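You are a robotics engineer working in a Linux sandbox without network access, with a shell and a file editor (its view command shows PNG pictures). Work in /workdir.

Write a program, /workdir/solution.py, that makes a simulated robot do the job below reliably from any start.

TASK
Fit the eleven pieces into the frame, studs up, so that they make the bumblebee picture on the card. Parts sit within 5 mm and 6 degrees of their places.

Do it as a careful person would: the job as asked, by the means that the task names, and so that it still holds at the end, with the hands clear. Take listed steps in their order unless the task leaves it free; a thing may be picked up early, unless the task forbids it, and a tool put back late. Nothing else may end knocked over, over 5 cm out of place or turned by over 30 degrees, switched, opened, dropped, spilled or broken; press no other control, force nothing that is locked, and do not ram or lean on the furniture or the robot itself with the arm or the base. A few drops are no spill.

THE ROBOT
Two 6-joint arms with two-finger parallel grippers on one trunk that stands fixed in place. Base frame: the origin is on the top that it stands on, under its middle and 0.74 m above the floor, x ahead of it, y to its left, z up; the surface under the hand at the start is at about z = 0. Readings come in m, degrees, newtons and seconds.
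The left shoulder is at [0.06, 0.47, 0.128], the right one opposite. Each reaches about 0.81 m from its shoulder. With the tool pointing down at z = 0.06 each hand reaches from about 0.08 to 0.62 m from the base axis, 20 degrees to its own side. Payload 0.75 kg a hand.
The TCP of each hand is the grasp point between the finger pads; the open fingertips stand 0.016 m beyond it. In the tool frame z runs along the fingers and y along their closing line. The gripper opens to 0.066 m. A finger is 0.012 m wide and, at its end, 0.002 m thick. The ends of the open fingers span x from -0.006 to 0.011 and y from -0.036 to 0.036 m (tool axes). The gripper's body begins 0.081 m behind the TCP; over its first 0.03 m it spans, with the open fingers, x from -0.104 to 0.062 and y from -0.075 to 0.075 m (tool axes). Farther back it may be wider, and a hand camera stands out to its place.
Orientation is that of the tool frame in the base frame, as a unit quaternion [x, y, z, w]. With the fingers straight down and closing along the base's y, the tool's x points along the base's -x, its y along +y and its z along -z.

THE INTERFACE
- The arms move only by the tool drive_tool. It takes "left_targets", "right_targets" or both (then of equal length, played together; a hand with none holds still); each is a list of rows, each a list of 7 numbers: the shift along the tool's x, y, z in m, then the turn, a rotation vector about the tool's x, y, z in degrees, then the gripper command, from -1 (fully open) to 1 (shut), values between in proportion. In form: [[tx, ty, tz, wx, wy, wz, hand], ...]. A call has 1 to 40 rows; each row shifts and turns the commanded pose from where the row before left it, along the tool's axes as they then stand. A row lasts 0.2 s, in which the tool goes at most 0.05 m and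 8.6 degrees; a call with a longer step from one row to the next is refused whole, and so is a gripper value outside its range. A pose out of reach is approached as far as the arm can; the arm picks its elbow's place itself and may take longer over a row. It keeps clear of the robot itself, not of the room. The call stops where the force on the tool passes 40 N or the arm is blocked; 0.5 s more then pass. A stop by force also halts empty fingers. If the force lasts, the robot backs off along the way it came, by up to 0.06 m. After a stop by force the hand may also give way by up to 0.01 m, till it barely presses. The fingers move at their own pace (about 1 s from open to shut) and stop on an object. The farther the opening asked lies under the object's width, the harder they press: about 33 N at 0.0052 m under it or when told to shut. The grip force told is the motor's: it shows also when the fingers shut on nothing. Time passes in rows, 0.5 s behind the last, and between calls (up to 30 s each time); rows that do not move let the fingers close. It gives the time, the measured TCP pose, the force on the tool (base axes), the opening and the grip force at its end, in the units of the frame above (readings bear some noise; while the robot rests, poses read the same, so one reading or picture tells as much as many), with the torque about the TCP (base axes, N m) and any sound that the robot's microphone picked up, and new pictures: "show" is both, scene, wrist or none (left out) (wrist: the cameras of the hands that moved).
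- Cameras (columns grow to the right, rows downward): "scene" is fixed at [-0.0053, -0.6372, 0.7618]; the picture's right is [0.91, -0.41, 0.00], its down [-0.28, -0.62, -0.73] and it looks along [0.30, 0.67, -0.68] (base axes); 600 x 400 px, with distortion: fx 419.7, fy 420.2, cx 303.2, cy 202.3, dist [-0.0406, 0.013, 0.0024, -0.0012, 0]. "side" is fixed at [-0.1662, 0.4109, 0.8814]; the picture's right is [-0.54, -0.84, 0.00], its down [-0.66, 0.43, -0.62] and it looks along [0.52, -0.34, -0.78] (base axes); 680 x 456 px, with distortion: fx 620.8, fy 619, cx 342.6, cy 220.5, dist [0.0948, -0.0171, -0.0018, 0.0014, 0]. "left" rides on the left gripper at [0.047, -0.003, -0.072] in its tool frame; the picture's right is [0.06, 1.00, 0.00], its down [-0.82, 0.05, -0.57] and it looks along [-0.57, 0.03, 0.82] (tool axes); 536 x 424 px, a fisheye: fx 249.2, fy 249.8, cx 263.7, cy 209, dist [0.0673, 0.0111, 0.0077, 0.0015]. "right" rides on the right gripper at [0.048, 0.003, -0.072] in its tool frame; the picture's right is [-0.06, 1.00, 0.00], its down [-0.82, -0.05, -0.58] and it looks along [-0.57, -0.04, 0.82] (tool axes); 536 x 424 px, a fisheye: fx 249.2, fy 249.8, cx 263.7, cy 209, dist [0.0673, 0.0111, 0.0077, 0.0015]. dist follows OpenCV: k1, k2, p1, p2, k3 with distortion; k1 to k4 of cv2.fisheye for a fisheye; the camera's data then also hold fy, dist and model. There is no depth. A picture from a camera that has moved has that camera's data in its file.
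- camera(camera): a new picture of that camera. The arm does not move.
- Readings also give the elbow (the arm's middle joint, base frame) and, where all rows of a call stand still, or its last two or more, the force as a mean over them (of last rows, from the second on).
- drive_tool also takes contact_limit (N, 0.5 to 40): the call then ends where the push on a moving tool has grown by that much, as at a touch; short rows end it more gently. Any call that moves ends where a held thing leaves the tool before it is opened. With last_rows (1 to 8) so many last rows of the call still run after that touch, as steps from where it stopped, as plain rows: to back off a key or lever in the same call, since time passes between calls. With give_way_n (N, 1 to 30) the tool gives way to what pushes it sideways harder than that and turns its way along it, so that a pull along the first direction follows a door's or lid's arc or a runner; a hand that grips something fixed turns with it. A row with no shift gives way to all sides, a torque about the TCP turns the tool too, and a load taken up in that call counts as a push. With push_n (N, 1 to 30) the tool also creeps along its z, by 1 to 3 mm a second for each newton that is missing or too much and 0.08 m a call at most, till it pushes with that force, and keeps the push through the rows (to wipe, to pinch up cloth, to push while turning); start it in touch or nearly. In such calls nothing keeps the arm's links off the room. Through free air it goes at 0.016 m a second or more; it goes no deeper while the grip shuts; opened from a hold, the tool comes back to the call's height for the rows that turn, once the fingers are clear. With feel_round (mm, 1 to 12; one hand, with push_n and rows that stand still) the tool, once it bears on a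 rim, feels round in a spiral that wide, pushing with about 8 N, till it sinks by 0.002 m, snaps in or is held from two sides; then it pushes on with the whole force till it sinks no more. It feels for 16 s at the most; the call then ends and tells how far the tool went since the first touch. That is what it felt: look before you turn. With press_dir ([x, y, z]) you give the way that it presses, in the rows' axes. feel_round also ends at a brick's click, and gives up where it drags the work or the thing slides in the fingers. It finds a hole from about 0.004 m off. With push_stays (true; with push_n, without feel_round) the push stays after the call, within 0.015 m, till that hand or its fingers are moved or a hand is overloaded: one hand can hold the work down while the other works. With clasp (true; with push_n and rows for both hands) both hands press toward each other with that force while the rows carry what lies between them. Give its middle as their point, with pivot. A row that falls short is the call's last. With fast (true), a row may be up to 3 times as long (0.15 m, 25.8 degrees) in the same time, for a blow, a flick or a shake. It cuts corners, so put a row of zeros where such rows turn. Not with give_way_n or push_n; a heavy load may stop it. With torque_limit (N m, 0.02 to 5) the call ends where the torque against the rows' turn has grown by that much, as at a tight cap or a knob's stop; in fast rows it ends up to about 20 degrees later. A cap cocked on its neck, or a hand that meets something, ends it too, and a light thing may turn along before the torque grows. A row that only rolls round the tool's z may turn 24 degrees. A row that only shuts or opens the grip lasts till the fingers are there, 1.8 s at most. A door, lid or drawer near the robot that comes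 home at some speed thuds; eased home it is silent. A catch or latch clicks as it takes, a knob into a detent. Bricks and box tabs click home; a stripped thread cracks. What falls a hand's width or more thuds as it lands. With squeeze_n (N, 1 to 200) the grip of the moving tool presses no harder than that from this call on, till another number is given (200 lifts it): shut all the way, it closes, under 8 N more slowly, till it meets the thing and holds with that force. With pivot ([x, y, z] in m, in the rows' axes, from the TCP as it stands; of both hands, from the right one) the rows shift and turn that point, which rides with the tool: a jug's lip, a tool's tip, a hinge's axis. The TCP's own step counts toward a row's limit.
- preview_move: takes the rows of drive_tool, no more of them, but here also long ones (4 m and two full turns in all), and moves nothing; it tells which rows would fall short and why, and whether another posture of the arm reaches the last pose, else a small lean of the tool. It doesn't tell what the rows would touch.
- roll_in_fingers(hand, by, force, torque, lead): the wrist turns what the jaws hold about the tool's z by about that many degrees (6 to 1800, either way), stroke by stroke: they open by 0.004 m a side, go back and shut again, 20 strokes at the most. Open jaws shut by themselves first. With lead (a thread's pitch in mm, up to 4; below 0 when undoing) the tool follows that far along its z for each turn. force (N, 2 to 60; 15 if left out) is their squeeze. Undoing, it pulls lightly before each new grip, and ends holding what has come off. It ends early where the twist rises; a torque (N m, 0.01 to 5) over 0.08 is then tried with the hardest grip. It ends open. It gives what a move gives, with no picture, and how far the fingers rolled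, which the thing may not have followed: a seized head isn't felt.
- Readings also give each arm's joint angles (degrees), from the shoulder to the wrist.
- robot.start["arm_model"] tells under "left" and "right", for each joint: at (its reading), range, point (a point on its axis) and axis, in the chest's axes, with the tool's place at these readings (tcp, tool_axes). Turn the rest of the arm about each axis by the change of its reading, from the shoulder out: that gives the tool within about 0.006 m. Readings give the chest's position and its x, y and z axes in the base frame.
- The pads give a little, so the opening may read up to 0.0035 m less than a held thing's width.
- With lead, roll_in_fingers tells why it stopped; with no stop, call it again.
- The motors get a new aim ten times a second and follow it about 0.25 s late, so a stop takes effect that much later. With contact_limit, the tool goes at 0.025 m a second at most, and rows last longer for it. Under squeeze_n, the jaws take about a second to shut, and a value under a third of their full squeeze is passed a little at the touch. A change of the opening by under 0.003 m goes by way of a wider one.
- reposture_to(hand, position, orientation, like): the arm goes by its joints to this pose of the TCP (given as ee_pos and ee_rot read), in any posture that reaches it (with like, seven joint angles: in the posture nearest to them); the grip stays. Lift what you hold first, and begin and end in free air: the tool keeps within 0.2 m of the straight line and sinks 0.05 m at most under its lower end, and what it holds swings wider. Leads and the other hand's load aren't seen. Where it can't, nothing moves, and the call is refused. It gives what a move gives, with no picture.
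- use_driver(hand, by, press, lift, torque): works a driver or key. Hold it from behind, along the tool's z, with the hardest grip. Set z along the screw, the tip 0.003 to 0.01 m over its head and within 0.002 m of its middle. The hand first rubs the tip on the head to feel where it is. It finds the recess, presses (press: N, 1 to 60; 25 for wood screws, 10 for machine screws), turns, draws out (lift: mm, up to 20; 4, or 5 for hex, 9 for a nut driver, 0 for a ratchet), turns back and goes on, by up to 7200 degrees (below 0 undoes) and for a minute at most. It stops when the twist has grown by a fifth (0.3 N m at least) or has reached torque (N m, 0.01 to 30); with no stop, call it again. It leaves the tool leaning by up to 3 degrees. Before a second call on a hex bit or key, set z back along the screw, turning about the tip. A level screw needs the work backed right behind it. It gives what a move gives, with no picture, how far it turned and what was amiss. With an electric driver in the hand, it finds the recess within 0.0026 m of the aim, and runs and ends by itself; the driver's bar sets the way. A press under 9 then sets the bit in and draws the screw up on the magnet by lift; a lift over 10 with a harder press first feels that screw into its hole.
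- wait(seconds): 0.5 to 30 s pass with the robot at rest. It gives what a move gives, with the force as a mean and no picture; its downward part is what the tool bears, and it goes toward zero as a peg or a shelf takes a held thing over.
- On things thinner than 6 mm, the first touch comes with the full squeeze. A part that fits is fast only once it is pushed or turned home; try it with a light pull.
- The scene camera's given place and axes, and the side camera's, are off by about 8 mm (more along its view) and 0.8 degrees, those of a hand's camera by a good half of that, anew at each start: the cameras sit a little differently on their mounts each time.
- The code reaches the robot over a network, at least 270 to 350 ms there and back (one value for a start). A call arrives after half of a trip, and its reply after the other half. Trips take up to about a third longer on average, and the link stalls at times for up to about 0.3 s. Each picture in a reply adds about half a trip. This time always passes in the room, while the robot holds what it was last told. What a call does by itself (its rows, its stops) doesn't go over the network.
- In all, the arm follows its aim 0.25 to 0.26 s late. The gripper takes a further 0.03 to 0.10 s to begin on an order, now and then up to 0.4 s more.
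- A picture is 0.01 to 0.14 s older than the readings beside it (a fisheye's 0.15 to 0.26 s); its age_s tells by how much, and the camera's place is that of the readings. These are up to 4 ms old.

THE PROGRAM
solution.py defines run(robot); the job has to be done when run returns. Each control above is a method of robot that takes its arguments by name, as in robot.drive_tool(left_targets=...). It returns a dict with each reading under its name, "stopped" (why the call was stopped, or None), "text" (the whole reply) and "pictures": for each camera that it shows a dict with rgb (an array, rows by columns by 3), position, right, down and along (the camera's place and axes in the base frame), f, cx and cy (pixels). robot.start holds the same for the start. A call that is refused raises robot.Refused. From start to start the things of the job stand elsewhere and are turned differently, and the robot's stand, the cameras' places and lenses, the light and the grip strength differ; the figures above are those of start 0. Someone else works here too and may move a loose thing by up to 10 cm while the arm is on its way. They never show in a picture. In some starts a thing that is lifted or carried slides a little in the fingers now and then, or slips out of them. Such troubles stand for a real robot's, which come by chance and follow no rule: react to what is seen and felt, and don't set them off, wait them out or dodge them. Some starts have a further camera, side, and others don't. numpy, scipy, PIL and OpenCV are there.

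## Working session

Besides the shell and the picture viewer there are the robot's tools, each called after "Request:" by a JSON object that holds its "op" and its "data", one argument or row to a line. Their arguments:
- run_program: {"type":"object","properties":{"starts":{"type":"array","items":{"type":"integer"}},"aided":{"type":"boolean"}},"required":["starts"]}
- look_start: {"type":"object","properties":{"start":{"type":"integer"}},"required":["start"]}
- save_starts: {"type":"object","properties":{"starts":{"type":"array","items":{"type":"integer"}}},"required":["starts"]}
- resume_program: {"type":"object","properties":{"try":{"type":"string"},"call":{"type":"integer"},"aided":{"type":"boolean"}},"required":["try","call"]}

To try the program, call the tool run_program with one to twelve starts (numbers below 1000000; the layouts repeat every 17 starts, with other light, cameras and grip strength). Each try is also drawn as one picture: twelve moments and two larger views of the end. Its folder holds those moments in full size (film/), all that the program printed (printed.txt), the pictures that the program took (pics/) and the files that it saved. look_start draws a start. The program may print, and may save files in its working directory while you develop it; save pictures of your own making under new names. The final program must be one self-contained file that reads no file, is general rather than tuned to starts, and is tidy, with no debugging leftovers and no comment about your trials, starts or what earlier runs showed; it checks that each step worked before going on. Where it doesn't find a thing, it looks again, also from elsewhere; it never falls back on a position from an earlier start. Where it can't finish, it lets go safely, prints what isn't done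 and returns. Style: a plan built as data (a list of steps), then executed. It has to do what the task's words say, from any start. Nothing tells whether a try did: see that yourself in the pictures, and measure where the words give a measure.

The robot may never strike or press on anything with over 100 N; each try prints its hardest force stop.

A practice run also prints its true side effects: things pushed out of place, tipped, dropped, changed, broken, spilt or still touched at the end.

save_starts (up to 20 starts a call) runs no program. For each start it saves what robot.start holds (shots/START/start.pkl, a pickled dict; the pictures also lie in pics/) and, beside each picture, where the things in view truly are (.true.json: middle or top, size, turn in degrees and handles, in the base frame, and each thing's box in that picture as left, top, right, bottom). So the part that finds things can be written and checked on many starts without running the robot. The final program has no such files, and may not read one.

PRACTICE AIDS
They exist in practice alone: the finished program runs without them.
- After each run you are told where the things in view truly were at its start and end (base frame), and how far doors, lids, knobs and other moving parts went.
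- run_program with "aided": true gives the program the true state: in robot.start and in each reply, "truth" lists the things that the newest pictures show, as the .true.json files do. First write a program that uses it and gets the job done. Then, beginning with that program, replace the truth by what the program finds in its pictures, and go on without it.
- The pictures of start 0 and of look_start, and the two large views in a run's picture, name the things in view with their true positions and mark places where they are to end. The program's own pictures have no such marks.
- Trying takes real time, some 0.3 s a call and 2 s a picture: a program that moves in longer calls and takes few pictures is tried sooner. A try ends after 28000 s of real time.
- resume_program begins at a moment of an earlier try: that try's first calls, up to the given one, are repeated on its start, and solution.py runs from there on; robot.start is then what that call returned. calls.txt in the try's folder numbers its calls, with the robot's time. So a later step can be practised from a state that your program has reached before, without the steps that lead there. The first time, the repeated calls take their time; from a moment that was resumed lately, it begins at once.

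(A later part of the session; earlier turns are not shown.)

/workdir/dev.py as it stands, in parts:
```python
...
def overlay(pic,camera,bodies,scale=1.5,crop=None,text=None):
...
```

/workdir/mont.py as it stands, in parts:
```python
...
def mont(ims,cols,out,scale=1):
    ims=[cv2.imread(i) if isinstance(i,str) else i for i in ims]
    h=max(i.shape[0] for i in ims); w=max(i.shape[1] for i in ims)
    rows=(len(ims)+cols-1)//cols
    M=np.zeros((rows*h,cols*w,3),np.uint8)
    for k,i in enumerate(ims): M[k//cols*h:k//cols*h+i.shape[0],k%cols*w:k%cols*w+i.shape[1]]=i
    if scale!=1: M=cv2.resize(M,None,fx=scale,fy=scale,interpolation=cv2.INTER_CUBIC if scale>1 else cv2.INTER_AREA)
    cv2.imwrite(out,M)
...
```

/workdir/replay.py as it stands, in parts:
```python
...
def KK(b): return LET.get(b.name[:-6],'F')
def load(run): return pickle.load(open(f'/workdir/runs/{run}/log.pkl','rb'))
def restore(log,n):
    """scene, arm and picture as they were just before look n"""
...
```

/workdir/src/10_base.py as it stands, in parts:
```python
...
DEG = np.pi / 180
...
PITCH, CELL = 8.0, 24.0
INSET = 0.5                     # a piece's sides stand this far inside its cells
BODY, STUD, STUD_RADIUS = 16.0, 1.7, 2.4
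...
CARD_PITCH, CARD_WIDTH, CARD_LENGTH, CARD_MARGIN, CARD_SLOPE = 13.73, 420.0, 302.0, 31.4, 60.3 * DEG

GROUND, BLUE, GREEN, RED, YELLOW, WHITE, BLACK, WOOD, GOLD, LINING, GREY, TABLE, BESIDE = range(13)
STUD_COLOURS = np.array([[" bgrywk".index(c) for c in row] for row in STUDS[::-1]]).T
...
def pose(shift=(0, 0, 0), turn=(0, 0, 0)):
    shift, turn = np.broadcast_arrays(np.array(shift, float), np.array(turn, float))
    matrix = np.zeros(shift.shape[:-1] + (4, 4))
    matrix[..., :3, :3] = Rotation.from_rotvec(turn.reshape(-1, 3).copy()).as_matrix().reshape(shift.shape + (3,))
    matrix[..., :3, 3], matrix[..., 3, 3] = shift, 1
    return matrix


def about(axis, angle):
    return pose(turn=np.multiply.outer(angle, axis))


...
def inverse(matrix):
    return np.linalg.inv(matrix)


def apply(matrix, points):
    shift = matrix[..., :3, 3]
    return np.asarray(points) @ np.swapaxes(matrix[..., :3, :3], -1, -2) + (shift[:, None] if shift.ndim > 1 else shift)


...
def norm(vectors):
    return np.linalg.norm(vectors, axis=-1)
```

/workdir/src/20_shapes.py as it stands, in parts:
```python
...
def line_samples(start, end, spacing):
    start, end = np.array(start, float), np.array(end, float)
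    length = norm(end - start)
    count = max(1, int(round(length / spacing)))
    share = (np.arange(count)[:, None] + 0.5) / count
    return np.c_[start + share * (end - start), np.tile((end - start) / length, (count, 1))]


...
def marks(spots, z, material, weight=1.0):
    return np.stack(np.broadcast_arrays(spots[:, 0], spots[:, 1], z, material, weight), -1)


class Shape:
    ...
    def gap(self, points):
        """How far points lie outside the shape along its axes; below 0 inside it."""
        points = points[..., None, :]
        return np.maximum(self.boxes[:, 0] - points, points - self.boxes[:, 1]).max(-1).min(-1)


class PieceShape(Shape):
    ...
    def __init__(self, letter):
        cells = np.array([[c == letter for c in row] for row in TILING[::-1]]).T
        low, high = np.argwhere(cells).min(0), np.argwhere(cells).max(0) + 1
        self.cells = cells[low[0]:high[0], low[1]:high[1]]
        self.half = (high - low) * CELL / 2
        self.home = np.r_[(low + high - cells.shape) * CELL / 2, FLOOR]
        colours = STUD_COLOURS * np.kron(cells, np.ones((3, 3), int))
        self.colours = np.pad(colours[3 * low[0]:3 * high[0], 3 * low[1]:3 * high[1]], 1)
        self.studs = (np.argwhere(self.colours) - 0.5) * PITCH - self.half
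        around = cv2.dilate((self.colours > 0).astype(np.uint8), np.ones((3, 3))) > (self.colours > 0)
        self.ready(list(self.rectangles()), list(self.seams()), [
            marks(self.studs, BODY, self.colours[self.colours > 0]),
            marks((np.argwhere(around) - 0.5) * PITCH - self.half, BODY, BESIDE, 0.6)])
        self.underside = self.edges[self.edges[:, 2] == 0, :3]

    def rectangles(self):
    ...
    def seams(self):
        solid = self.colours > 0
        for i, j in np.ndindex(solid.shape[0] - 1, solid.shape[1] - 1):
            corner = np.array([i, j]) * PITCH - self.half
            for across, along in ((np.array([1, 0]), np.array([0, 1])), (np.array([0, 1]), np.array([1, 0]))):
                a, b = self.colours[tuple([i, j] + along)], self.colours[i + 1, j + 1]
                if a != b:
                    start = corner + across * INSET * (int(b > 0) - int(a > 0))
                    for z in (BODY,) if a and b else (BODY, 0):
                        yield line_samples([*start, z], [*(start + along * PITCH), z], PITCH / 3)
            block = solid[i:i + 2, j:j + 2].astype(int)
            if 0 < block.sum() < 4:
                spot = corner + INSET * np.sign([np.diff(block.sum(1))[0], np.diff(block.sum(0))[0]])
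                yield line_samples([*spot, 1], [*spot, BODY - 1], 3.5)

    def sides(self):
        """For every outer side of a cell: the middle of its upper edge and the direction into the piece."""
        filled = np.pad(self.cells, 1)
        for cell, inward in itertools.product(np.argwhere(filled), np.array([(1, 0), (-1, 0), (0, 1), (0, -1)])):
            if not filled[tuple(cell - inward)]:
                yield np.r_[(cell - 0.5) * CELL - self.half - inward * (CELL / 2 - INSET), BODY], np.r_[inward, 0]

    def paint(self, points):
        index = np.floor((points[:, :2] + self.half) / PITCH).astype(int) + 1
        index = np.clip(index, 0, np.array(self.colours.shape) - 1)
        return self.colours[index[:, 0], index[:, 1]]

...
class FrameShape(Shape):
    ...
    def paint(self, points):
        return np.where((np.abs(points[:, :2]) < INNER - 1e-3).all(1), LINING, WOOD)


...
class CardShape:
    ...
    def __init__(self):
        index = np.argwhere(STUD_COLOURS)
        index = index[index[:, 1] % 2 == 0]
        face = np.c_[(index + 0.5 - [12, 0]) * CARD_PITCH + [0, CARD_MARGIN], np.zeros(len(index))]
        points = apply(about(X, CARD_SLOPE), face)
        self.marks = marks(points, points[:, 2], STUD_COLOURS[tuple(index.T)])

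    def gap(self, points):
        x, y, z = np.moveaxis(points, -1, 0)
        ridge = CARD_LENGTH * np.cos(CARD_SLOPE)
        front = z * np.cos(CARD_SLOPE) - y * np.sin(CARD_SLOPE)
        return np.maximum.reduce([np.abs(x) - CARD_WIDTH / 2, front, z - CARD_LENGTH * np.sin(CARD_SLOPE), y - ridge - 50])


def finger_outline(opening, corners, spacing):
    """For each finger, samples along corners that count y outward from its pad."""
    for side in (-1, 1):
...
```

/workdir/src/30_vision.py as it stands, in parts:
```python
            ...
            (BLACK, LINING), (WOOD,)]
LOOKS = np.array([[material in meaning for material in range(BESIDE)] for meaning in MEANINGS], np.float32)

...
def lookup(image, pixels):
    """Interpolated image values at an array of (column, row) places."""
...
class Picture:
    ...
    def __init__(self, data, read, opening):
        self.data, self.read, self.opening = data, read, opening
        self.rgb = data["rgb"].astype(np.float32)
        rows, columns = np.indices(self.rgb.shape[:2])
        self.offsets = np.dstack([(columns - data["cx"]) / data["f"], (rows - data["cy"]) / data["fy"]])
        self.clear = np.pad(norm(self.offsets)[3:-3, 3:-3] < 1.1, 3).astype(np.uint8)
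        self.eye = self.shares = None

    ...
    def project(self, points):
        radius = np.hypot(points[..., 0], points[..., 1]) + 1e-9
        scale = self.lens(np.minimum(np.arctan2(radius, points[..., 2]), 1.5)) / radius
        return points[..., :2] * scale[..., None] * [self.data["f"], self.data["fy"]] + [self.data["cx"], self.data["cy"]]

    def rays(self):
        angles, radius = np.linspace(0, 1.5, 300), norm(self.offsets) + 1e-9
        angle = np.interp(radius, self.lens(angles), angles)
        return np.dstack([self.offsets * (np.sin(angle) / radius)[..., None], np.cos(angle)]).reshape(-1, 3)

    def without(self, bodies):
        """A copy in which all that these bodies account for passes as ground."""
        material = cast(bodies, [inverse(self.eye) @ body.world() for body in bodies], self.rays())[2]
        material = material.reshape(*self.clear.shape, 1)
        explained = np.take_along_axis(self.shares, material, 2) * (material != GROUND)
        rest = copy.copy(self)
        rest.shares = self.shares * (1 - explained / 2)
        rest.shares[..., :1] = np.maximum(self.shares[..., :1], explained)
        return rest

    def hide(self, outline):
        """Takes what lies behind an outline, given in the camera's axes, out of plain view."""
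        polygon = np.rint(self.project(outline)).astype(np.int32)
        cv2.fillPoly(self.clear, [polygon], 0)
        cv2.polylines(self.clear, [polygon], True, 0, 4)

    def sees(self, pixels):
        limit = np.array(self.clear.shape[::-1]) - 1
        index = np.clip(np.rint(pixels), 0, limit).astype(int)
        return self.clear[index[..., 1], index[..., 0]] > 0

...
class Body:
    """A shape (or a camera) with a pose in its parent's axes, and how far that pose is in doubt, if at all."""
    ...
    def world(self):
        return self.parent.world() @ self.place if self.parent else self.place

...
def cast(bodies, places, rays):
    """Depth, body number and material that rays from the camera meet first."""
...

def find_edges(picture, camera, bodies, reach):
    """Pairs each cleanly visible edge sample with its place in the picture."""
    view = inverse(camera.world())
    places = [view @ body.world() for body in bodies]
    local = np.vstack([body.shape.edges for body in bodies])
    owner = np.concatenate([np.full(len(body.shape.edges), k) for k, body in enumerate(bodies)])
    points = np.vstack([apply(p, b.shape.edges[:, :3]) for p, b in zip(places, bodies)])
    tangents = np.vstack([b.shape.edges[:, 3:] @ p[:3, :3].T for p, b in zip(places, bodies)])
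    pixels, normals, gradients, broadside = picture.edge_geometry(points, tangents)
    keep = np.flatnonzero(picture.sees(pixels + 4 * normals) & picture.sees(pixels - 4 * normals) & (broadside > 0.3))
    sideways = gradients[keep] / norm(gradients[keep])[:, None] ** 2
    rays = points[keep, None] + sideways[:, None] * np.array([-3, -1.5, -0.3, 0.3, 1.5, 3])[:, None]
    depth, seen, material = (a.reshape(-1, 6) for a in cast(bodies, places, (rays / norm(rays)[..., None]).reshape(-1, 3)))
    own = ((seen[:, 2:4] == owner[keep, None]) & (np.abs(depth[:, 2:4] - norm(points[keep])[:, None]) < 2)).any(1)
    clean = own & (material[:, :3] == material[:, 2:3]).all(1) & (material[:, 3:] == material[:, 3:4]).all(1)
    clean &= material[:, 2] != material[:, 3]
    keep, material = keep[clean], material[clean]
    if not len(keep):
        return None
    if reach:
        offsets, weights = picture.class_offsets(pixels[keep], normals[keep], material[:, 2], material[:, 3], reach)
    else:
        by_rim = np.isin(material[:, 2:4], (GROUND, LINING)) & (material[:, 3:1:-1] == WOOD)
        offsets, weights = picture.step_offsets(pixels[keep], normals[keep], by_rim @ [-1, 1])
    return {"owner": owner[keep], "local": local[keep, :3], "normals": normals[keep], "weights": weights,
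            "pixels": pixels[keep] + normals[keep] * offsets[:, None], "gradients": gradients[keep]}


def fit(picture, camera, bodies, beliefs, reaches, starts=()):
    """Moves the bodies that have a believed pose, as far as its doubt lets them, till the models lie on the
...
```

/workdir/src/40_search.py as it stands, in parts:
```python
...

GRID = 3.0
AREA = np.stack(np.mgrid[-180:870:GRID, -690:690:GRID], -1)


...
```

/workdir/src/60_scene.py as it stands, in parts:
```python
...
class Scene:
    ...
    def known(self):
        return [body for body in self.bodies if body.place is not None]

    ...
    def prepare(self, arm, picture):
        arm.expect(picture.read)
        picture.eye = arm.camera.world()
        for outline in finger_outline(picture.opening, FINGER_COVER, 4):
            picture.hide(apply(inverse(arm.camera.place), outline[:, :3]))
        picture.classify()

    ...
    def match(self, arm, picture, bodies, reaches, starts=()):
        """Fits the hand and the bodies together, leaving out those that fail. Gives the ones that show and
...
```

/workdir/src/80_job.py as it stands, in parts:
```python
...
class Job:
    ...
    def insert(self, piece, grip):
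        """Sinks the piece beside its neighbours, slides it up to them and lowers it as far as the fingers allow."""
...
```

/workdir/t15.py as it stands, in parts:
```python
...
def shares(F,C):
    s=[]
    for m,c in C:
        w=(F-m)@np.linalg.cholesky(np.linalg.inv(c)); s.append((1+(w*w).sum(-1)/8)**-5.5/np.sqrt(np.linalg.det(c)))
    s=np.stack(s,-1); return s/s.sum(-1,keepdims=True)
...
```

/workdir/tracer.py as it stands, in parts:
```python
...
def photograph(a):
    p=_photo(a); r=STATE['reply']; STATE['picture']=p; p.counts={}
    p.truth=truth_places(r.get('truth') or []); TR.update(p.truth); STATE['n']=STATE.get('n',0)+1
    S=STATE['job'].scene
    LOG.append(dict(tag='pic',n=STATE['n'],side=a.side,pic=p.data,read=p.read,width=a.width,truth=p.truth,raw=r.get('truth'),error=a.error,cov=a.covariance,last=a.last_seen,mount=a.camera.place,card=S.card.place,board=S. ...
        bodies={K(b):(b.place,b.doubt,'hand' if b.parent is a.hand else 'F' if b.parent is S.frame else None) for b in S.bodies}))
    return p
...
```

View /workdir/view/a.png

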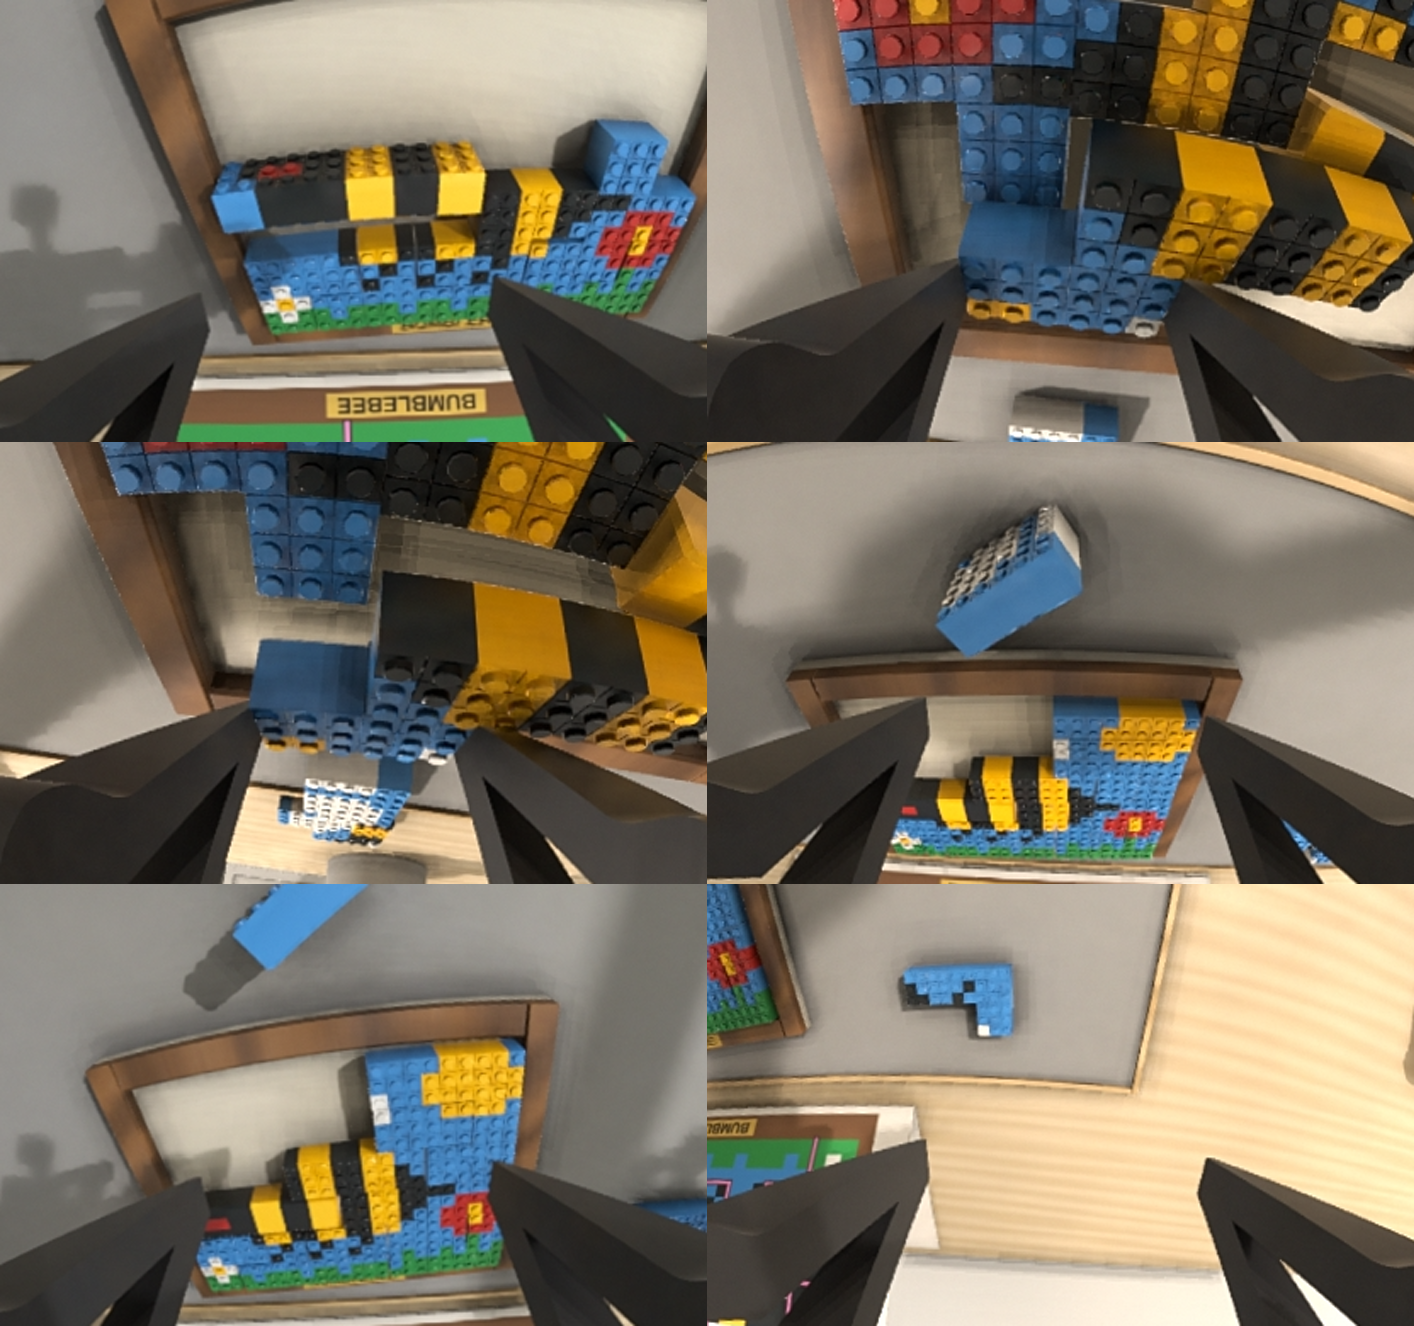

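```bash
cd /workdir && export OMP_NUM_THREADS=1 && cat > t24.py <<'E'
from replay import *
G=np.insert(np.mgrid[-2.6:2.7:1.3,-2.6:2.7:1.3].reshape(2,-1).T,2,0,1)
def texture(S,p,b,z):
    M=inverse(p.eye)@b.world(); c=np.insert(b.shape.studs,2,z,1); P=apply(M,c); rays=P/norm(P)[:,None]
    bodies=S.known(); d,o,m=cast(bodies,[inverse(p.eye)@x.world() for x in bodies],rays)
    px=p.project(apply(M,(c[:,None]+G).reshape(-1,3))).reshape(len(c),-1,2)
    ok=p.sees(px).all(1)&(np.abs(d-norm(P))<4)
    v=np.log(lookup(p.rgb,px).mean(-1)+12)
    cos=-(rays@M[:3,2]); col=b.shape.colours[b.shape.colours>0]
    ok&=col!=BLACK
    if ok.sum()<6: return None
    return np.median(v.std(1)[ok]),np.median(norm(P)[ok]),np.median(cos[ok]),ok.sum()
rows=[]
for run in sys.argv[2:]:
    log=load(run) if run!='T' else pickle.load(open('tumbled.pkl','rb'))['011_start32']
    for e in [e for e in log if e['tag']=='pic' and e['n']>8][::3 if run!='T' else 1][:30 if run!='T' else 100]:
        S,a,e=restore(log,e['n']); p=a.photograph(); S.prepare(a,p)
        near=[b for b in S.known() if norm((b.world()-a.hand.place)[:2,3])<110+a.hand.place[2,3]+b.shape.radius]
        seen,_=S.match(a,p,near,WIDE)
        for b in seen:
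            if b is not S.frame:
                t=texture(S,p,b,BODY+0.8); tilt=[r.get('tilt',0) for r in e['raw'] if r['name'].startswith(b.name[:-6]+' mos')]
                if t and tilt: rows.append((run,e['n'],KK(b),tilt[0],*t))
pickle.dump(rows,open(sys.argv[1],'wb'))
E
(python t24.py x0.pkl T 011_start17 011_start24 011_start26 & python t24.py x1.pkl 011_start28 011_start29 011_start25 011_start31; wait); python - <<'E'
import pickle,numpy as np
R=pickle.load(open('/workdir/x0.pkl','rb'))+pickle.load(open('/workdir/x1.pkl','rb'))
for run in dict.fromkeys(r[0] for r in R):
  for inv in (0,1):
    A=np.array([r[4:] for r in R if r[0]==run and (r[3]>170 if inv else r[3]<30)]).reshape(-1,4)
    print(run,'inv' if inv else 'up ',*['%d-%d: n%d %s'%(a,b,m.sum(),np.percentile(A[m,0],[0,5,50,100]).round(3)) for a,b in ((0,130),(130,190),(190,260),(260,600)) for m in [(A[:,1]>a)&(A[:,1]<b)] if m.any()]) if len(A) else 0
print(sorted([r for r in R if r[3]<30 and r[5]<260],key=lambda r:r[4])[:8])
E
```

```text
T up  0-130: n54 [0.109 0.121 0.151 0.429] 130-190: n48 [0.068 0.087 0.14  0.211] 190-260: n80 [0.053 0.07  0.1   0.197] 260-600: n142 [0.029 0.048 0.078 0.18 ]
T inv 190-260: n8 [0.017 0.018 0.038 0.062] 260-600: n7 [0.049 0.051 0.066 0.083]
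011_start17 up  0-130: n34 [0.095 0.103 0.139 0.193] 130-190: n50 [0.058 0.068 0.131 0.211] 190-260: n26 [0.063 0.065 0.103 0.182] 260-600: n4 [0.105 0.105 0.114 0.12 ]
011_start24 up  0-130: n28 [0.093 0.103 0.146 0.262] 130-190: n51 [0.065 0.072 0.121 0.235] 190-260: n21 [0.081 0.086 0.156 0.198] 260-600: n5 [0.059 0.06  0.072 0.152]
011_start26 up  0-130: n35 [0.073 0.082 0.125 0.238] 130-190: n53 [0.071 0.075 0.106 0.286] 190-260: n21 [0.078 0.081 0.097 0.158] 260-600: n4 [0.069 0.07  0.078 0.091]
011_start28 up  0-130: n34 [0.065 0.076 0.139 0.207] 130-190: n35 [0.054 0.07  0.147 0.291] 190-260: n46 [0.064 0.067 0.138 0.225] 260-600: n7 [0.069 0.07  0.094 0.147]
011_start29 up  0-130: n34 [0.08  0.088 0.124 0.21 ] 130-190: n40 [0.049 0.063 0.109 0.227] 190-260: n21 [0.047 0.054 0.132 0.195] 260-600: n2 [0.122 0.122 0.123 0.125]
011_start25 up  0-130: n22 [0.047 0.092 0.141 0.216] 130-190: n35 [0.056 0.065 0.107 0.281] 190-260: n29 [0.067 0.074 0.126 0.218] 260-600: n25 [0.036 0.039 0.06  0.114]
011_start31 up  0-130: n24 [0.096 0.101 0.132 0.212] 130-190: n42 [0.068 0.075 0.125 0.208] 190-260: n23 [0.104 0.107 0.132 0.213] 260-600: n11 [0.064 0.066 0.084 0.217]
[('011_start25', 78, 'S', 0, np.float32(0.04653774), np.float64(110.16805479814096), np.float64(0.9723616385808045), np.int64(36)), ('011_start29', 93, 'O', 0, np.float32(0.046731964), np.float64(201.7792519306684), np.float64(0.8891411808559784), np.int64(18)), ('011_start29', 72, 'L', 0, np.float32(0.048906807), np.float64(148.96412094980948), np.float64(0.9754424142845245), np.int64(31)), ('T', 220, 'M', 0, np.float32(0.05313836), np.float64(202.18249916372454), np.float64(0.8569807899843845), np.int64(26)), ('011_start29', 93, 'N', 0, np.float32(0.053513262), np.float64(227.05253615416373), np.float64(0.7906411342989297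), np.int64(45)), ('011_start28', 93, 'C', 0, np.float32(0.05399502), np.float64(160.62959866929117), np.float64(0.9898117396676596), np.int64(33)), ('011_start25', 54, 'T', 0, np.float32(0.05567436), np.float64(157.96154896706372), np.float64(0.9831826546342791), np.int64(18)), ('011_start29', 93, 'P', 0, np.float32(0.056399353), np.float64(227.73074785132582), np.float64(0.790096245003788), np.int64(34))]
```

```bash
cd /workdir && export OMP_NUM_THREADS=1 && python - <<'E'
import re
def sub(f,a,b,n=1):
    s=open(f).read(); assert s.count(a)>=1,(f,a); open(f,'w').write(s.replace(a,b,n))
sub('src/10_base.py',"GREY, TABLE, BESIDE = range(13)","GREY, TABLE, PRINT, BESIDE = range(14)")
f='src/20_shapes.py'
sub(f,'''        self.underside = self.edges[self.edges[:, 2] == 0, :3]
''','''        self.underside = self.edges[(self.edges[:, 2] == 0) & (self.gap(self.edges[:, :3] + Z) > -0.1), :3]
        self.corners = np.array([corner for box in self.boxes for corner in itertools.product(*box.T)])
        self.skin, self.normals = np.hsplit(np.array(list(self.facets())), 2)
        blocks = np.lib.stride_tricks.sliding_window_view(self.colours, (2, 2))
        plain = (np.ptp(blocks, axis=(2, 3)) == 0) & ~np.isin(blocks[..., 0, 0], (GROUND, BLACK))
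        self.patches = np.argwhere(plain) * PITCH - self.half       # middles of four bright studs of one colour
''')
sub(f,'''                    for z in (BODY,) if a and b else (BODY, 0):
''','''                    for z in (BODY, 0):
''')
sub(f,'''            if 0 < block.sum() < 4:
''','''            if 0 < block.sum() < 4:
''')
sub(f,'''    def sides(self):''','''    def facets(self):
        """The middles and normals of squares, one stud wide, that cover the piece all round."""
        for stud in self.studs:
            yield from ([*stud, BODY, *Z], [*stud, 0, *-Z])
            for normal, z in itertools.product((X, -X, Y, -Y), (BODY / 4, BODY * 3 / 4)):
                if not self.paint(np.r_[stud, z] + normal[None] * PITCH):
                    yield [*(np.r_[stud, z] + normal * (PITCH / 2 - INSET)), *normal]

    def sides(self):''')
sub(f,'''        self.marks = marks(points, points[:, 2], STUD_COLOURS[tuple(index.T)])
''','''        self.marks = marks(points, points[:, 2], STUD_COLOURS[tuple(index.T)])
        self.middle, self.radius = points.mean(0), CARD_WIDTH

    def cast(self, origin, rays):
        turn = about(X, CARD_SLOPE)[:3, :3]
        origin, rays = origin @ turn, rays @ turn
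        depth = origin[2] / np.maximum(-rays[:, 2], 1e-9)
        x, y, _ = (origin + rays * depth[:, None]).T
        hit = (np.abs(x) < CARD_WIDTH / 2) & (y > 0) & (y < CARD_LENGTH)
        return np.where(hit, depth, np.inf), hit * PRINT
''')
f='src/30_vision.py'
sub(f,"[[material in meaning for material in range(BESIDE)]","[[material in (*meaning, PRINT) for material in range(BESIDE)]")
s=open(f).read()
a=s.index('    def without(self'); b=s.index('    def hide(self')
s=s[:a]+'''    def without(self, bodies):
        """A copy in which all that these bodies account for passes as ground. It also tells for each pixel how
        far away they are, and what is gained if a piece of some colour lies there."""
        places = [inverse(self.eye) @ body.world() for body in bodies]
        depth, _, material = (a.reshape(*self.clear.shape, 1) for a in cast(bodies, places, self.rays()))
        suits = np.take_along_axis(self.shares, material, 2)
        explained = suits * (material != GROUND)
        rest = copy.copy(self)
        rest.shares = self.shares * (1 - explained / 2)
        rest.shares[..., :1] = np.maximum(self.shares[..., :1], explained)
        rest.depth, rest.gains = depth[..., 0], (self.shares * (2 - suits) - 1) * self.clear[..., None]
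        return rest

'''+s[b:]
s=s.replace("self.eye = self.shares = None","self.eye = self.shares = self.depth = self.gains = None")
open(f,'w').write(s)
open('src/40_search.py','a').write('''

class Tumbling:
    """Tries a piece in every attitude on the colours that are left in a picture without its known bodies."""

    def __init__(self, picture, shape):
        self.picture, self.shape, self.colours = picture, shape, shape.paint(shape.skin)
        self.random = np.random.default_rng(0)

    def gain(self, places):
        """How much more of the picture each pose explains than it contradicts, in facets seen face on."""
        picture, local = self.picture, (inverse(self.picture.eye) @ places).astype(np.float32)
        points = apply(local, self.shape.skin.astype(np.float32))
        distance = norm(points)
        facing = -(points * (self.shape.normals.astype(np.float32) @ np.swapaxes(local[:, :3, :3], 1, 2))).sum(-1)
        columns, rows = np.moveaxis(picture.index(picture.project(points)), -1, 0)
        areas = np.maximum(facing, 0) / distance ** 3 * (distance < picture.depth[rows, columns] + PITCH)
        foot = (places[:, 2, :3] @ self.shape.corners.T).min(1) + places[:, 2, 3]
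        gains = (areas * picture.gains[rows, columns, self.colours]).sum(1)
        return np.where((foot > -3) & (foot < 42), gains, -np.inf)

    def guesses(self, near, count):
        """Random poses that put a facet on a pixel of its colour, not far from where the piece was."""
        picture, eye = self.picture, self.picture.eye
        rays = picture.rays() @ eye[:3, :3].T
        reach = (eye[2, 3] - 25) / np.maximum(-rays[:, 2], 0.2)
        close = norm((eye[:3, 3] + rays * reach[:, None] - near)[:, :2]) < STRAYING
        colour = picture.gains[..., :WHITE].argmax(-1).ravel()
        left = cv2.erode(picture.gains[..., BLUE:WHITE].max(-1), np.ones((4, 4))).ravel() > 0.3
        pixels = np.flatnonzero(left & close & (rays[:, 2] < -0.2) & np.isin(colour, self.colours))
        if len(pixels) < 20:
            return None
        pixels = self.random.choice(pixels, count)
        facets = (self.random.random((count, len(self.colours))) * (colour[pixels, None] == self.colours)).argmax(1)
        turns = pose(turn=Rotation.random(count, self.random).as_rotvec())
        spots = np.einsum("nij,nj->ni", turns[:, :3, :3], self.shape.skin[facets])
        heights = spots[:, 2] - apply(turns, self.shape.corners)[..., 2].min(1) + self.random.uniform(2, 28, count)
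        return pose(eye[:3, 3] + rays[pixels] * ((heights - eye[2, 3]) / rays[pixels, 2])[:, None] - spots) @ turns

    def search(self, near):
        """The best distinct poses, bred from random ones."""
        places, middle = self.guesses(near, 8000), pose(self.shape.middle)
        if places is None:
            return []
        for count, step in ((150, 6), (120, 4.5), (90, 3.3), (70, 2.4), (50, 1.8), (40, 1.3), (30, 1), (20, 0.7)):
            places = self.distinct(places, count, step)
            changes = self.random.normal(size=(len(places), 30, 6)) * step * np.repeat([1, 2.5 * DEG], 3)
            changes[:, 0] = 0
            broods = places[:, None] @ middle @ pose(changes[..., :3], changes[..., 3:]) @ inverse(middle)
            places = broods[np.arange(len(broods)), self.gain(broods.reshape(-1, 4, 4)).reshape(-1, 30).argmax(1)]
        return list(self.distinct(places, 8, 7))

    def distinct(self, places, count, step):
        places, kept = places[np.argsort(-self.gain(places))], []
        while len(places) and len(kept) < count:
            kept.append(places[0])
            places = places[norm(apply(places - places[0], self.shape.corners)).max(1) > 8 + step]
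        return np.array(kept)
''')
sub('src/40_search.py',"GRID = 3.0\n","GRID = 3.0\nSTRAYING = 250.0        # how far a piece may get from where it fell\n")
sub('src/30_vision.py','''    def sees(self, pixels):
        limit = np.array(self.clear.shape[::-1]) - 1
        index = np.clip(np.rint(pixels), 0, limit).astype(int)
        return''','''    def index(self, pixels):
        return np.clip(np.rint(pixels), 0, np.array(self.clear.shape[::-1]) - 1).astype(int)

    def sees(self, pixels):
        index = self.index(pixels)
        return''')
E
cat > t25.py <<'E'
from replay import *
D=pickle.load(open('tumbled.pkl','rb'))
def one(run,n,k,verbose=True):
    S,a,e=restore(D[run],n); p=a.photograph(); S.prepare(a,p); b=S.pieces[k]
    near=[x for x in S.known() if x is not b and norm((x.world()-a.hand.place)[:2,3])<110+a.hand.place[2,3]+x.shape.radius]
    S.match(a,p,near,WIDE)
    t=time.time(); rest=p.without(near+[S.card]); T=Tumbling(rest,b.shape); C=T.search(b.world()[:3,3]); t1=time.time()-t
    tr=[r for r in e['raw'] if r['name'].startswith(b.name[:-6]+' mos')]; tr=(np.array(tr[0]['centre'])*1e3,tr[0].get('tilt',0)) if tr else None
    R=[]
    for c in C:
        trial=Body(b.shape,c,ANYHOW); around=[o for o in near if norm((o.world()-c)[:3,3])<o.shape.radius+70]
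        cnt=fit(p,Body(None,p.eye),[trial,*around],{trial:c},(6,4,2,0,0))[0]
        g=T.gain(trial.place[None])[0]*1e4; R.append((g*(cnt[1]/max(cnt[0],50))**2 if np.isfinite(g) else -1,T.gain(c[None])[0]*1e4,g,cnt,trial))
    R.sort(key=lambda r:-r[0])
    print(run,n,k,'true',tr,'%.1fs %.1fs'%(t1,time.time()-t))
    for r in R[:3]: print('    %.1f g %.1f->%.1f'%r[:3],r[3],apply(r[4].place,b.shape.middle).round(0),'tilt %.0f'%(np.arccos(r[4].place[2,2])/DEG))
    return overlay(p,a.camera,[R[0][4]] if R else [],1,text=f'{n} {k}')
if __name__=='__main__':
    ims=[one('011_start'+x.split(':')[0],int(x.split(':')[1]),x.split(':')[2]) for x in sys.argv[1:]]
    mont(ims,3,'view/a.png')
E
python t25.py 32:62:T 32:63:T 32:240:S 32:241:S 31:92:S 31:90:S 25:82:S 25:83:S 19:56:B
```

```text
011_start32 62 T true (array([374., -27.,  29.]), 90) 0.9s 1.6s
    2.2 g 4.2->3.4 [83. 67.] [373. -28.  29.] tilt 82
    1.9 g 4.1->3.5 [107.  79.] [375. -28.  29.] tilt 111
    0.7 g 3.0->2.8 [147.  74.] [376. -28.  32.] tilt 173
011_start32 63 T true (array([374., -27.,  29.]), 90) 0.9s 1.6s
    7.1 g 6.9->7.4 [138. 135.] [373. -28.  27.] tilt 87
    7.0 g 6.4->7.2 [131. 129.] [373. -28.  28.] tilt 89
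    6.9 g 7.9->7.3 [135. 131.] [373. -28.  28.] tilt 87
011_start32 240 S true (array([239.,  20.,  33.]), 90) 0.8s 1.2s
    5.8 g 7.3->6.7 [74. 69.] [237.  18.  35.] tilt 89
    2.0 g 8.2->7.5 [66. 34.] [227.  29.  60.] tilt 113
    1.6 g 7.5->7.2 [65. 31.] [231.  28.  54.] tilt 113
011_start32 241 S true (array([239.,  20.,  33.]), 90) 0.8s 1.2s
    1.5 g 4.8->3.8 [35. 31.] [232.  27.  69.] tilt 90
    0.9 g 5.0->3.7 [28. 25.] [231.  29.  69.] tilt 89
    0.9 g 5.3->3.4 [25. 25.] [231.  22.  53.] tilt 78
011_start31 92 S true (array([510.,  52.,  22.]), 43) 0.8s 1.4s
    -0.0 g 0.4->-0.2 [17. 12.] [503.  50.  30.] tilt 126
    -0.0 g 0.3->-0.3 [26. 18.] [485.  42.  53.] tilt 56
    -0.0 g 0.5->-0.1 [35. 28.] [501.  50.  34.] tilt 52
011_start31 90 S true (array([510.,  52.,  22.]), 43) 0.9s 1.5s
    0.3 g 1.0->0.5 [53. 40.] [500.  32.  35.] tilt 131
    0.2 g 1.0->0.6 [45. 33.] [505.  47.  29.] tilt 132
    0.2 g 1.1->1.0 [25. 21.] [509.  52.  26.] tilt 48
011_start25 82 S true (array([287., -42.,  38.]), 24) 0.8s 1.9s
    5.0 g 5.9->5.0 [81. 81.] [290. -40.  39.] tilt 25
    2.6 g 4.4->4.1 [74. 59.] [296. -45.  17.] tilt 29
    1.2 g 4.9->4.5 [101.  52.] [295. -45.  21.] tilt 32
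011_start25 83 S true (array([287., -42.,  38.]), 24) 0.9s 2.0s
    4.6 g 5.2->5.0 [59. 57.] [288. -40.  40.] tilt 24
    4.2 g 4.5->4.7 [60. 57.] [289. -40.  39.] tilt 24
    0.2 g 3.7->3.3 [27. 12.] [283. -47.  37.] tilt 50
011_start19 56 B true (array([326.,   1.,  41.]), 90) 1.3s 2.0s
    10.5 g 15.4->14.5 [175. 149.] [322.   2.  40.] tilt 89
    1.1 g 9.1->6.9 [96. 38.] [319. -19.  40.] tilt 95
    0.4 g 4.0->2.4 [75. 32.] [315.   8.  59.] tilt 116
```

View /workdir/view/a.png

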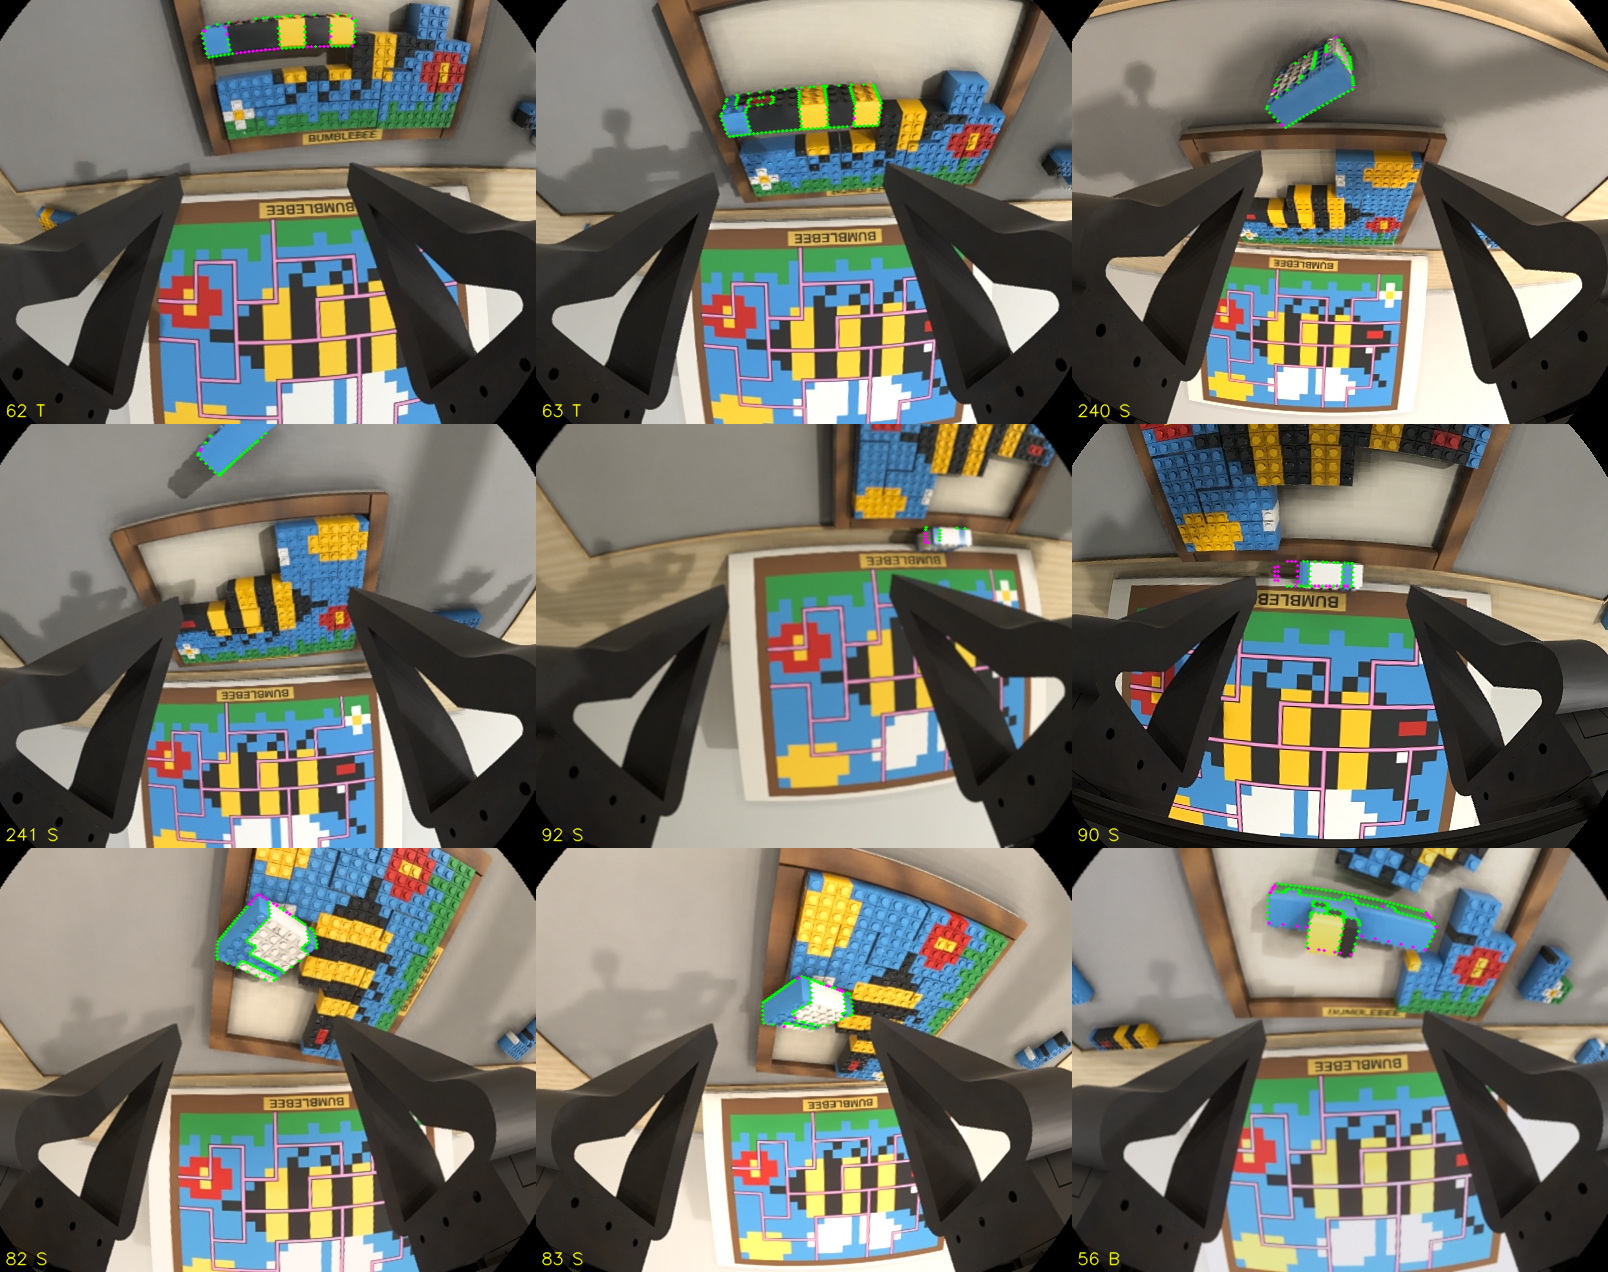

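```bash
cd /workdir && export OMP_NUM_THREADS=1 && cat > ed.py <<'E'
def sub(f,a,b,n=1):
    f='/workdir/src/'+f if '/' not in f else f
    s=open(f).read(); assert s.count(a)>=1,(f,a); open(f,'w').write(s.replace(a,b,n))
def cut(f,a,b,new):
    f='/workdir/src/'+f if '/' not in f else f
    s=open(f).read(); i=s.index(a); j=s.index(b,i) if b else len(s); open(f,'w').write(s[:i]+new+s[j:])
E
python - <<'E'
from ed import *
cut('20_shapes.py','''            block = solid[i:i + 2''','''    def facets''','''            block = solid[i:i + 2, j:j + 2].astype(int)
            if not block.all() and (block.sum() % 2 or len(np.unique(self.colours[i:i + 2, j:j + 2])) > 2):
                spot = corner + INSET * np.sign([np.diff(block.sum(1))[0], np.diff(block.sum(0))[0]])
                yield line_samples([*spot, 1], [*spot, BODY - 1], 3.5)

''')
sub('30_vision.py','''def find_edges(''','''def roughness(picture, camera, bodies, body):
    """How much the brightness varies between the studs on the face that a piece turns to the camera,
    and whether that is its top. The first is None if the face is not in good view."""
    places = [inverse(camera.world()) @ other.world() for other in bodies]
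    place = places[bodies.index(body)]
    top = inverse(place)[2, 3] > 0
    window = np.insert(np.mgrid[-4:4.1, -4:4.1].reshape(2, -1).T, 2, top * (BODY + STUD / 2), 1)
    points = apply(place, np.insert(body.shape.patches, 2, 0, 1)[:, None] + window)
    pixels, distance = picture.project(points), norm(points.mean(1))
    rays = points.mean(1) / distance[:, None]
    plain = picture.sees(pixels).all(1) & (np.abs(rays @ place[:3, 2]) > 0.55) & (distance < 250)
    plain &= cast(bodies, places, rays)[0] > distance - 4
    spreads = np.log(lookup(picture.rgb, pixels).mean(-1) + 12).std(1)
    return np.median(spreads[plain]) if plain.sum() > 1 else None, top


def find_edges(''')
E
python - <<'E'
import re
s=open('/workdir/t24.py').read()
s=s.replace("t=texture(S,p,b,BODY+0.8);","t=roughness(p,a.camera,near,b)[0]; t=t and (t,norm((b.world()-p.eye)[:3,3]),0,0);")
open('/workdir/t24.py','w').write(s)
E
(python t24.py x0.pkl T 011_start17 011_start24 011_start26 & python t24.py x1.pkl 011_start28 011_start29 011_start25 011_start31; wait); python - <<'E'
import pickle,numpy as np
R=pickle.load(open('/workdir/x0.pkl','rb'))+pickle.load(open('/workdir/x1.pkl','rb'))
for run in dict.fromkeys(r[0] for r in R):
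  for inv in (0,1):
    A=np.array([r[4:] for r in R if r[0]==run and (r[3]>170 if inv else r[3]<30)]).reshape(-1,4)
    print(run,'inv' if inv else 'up ',*['%d-%d: n%d %s'%(a,b,m.sum(),np.percentile(A[m,0],[0,5,50,100]).round(3)) for a,b in ((0,130),(130,190),(190,290)) for m in [(A[:,1]>a)&(A[:,1]<b)] if m.any()]) if len(A) else 0
print([(*r[:4],round(float(r[4]),3),int(r[5])) for r in sorted([r for r in R if r[3]<30],key=lambda r:r[4])[:8]]); print([(*r[:4],round(float(r[4]),3),int(r[5])) for r in R if r[3]>170 or r[2]=='T' and r[4]<.08])
E
```

```text
T up  0-130: n37 [0.128 0.137 0.183 0.273] 130-190: n37 [0.098 0.102 0.151 0.223] 190-290: n84 [0.053 0.063 0.095 0.183]
T inv 190-290: n7 [0.004 0.004 0.005 0.011]
011_start17 up  0-130: n22 [0.109 0.112 0.156 0.193] 130-190: n48 [0.065 0.089 0.132 0.208] 190-290: n29 [0.05  0.058 0.095 0.223]
011_start24 up  0-130: n21 [0.094 0.098 0.164 0.271] 130-190: n40 [0.064 0.067 0.131 0.229] 190-290: n23 [0.065 0.078 0.134 0.187]
011_start26 up  0-130: n26 [0.082 0.087 0.136 0.25 ] 130-190: n42 [0.085 0.089 0.127 0.252] 190-290: n33 [0.062 0.077 0.096 0.212]
011_start28 up  0-130: n20 [0.075 0.092 0.145 0.193] 130-190: n30 [0.068 0.083 0.136 0.293] 190-290: n34 [0.052 0.067 0.116 0.203]
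011_start29 up  0-130: n25 [0.093 0.097 0.158 0.211] 130-190: n36 [0.067 0.089 0.13  0.22 ] 190-290: n24 [0.045 0.051 0.105 0.166]
011_start25 up  0-130: n20 [0.057 0.095 0.163 0.222] 130-190: n27 [0.065 0.084 0.13  0.268] 190-290: n27 [0.061 0.065 0.114 0.177]
011_start31 up  0-130: n20 [0.103 0.113 0.158 0.26 ] 130-190: n30 [0.083 0.088 0.167 0.279] 190-290: n29 [0.101 0.105 0.126 0.195]
[('011_start29', 93, 'O', 0, 0.045, 213), ('011_start17', 39, 'P', 0, 0.05, 201), ('011_start29', 93, 'P', 0, 0.051, 243), ('011_start28', 84, 'P', 0, 0.052, 268), ('011_start29', 93, 'N', 0, 0.052, 238), ('T', 220, 'M', 0, 0.053, 218), ('011_start25', 78, 'S', 0, 0.057, 125), ('011_start17', 39, 'C', 0, 0.058, 250)]
[('T', 239, 'T', 180, 0.011, 258), ('T', 241, 'T', 180, 0.005, 254), ('T', 261, 'T', 180, 0.005, 252), ('T', 224, 'T', 180, 0.004, 224), ('T', 226, 'T', 180, 0.004, 228), ('T', 437, 'T', 180, 0.005, 253), ('T', 439, 'T', 180, 0.01, 256), ('011_start24', 33, 'T', 0, 0.078, 210), ('011_start26', 84, 'T', 0, 0.079, 206), ('011_start29', 93, 'T', 0, 0.066, 197), ('011_start25', 54, 'T', 0, 0.065, 172), ('011_start25', 84, 'T', 0, 0.063, 232)]
```

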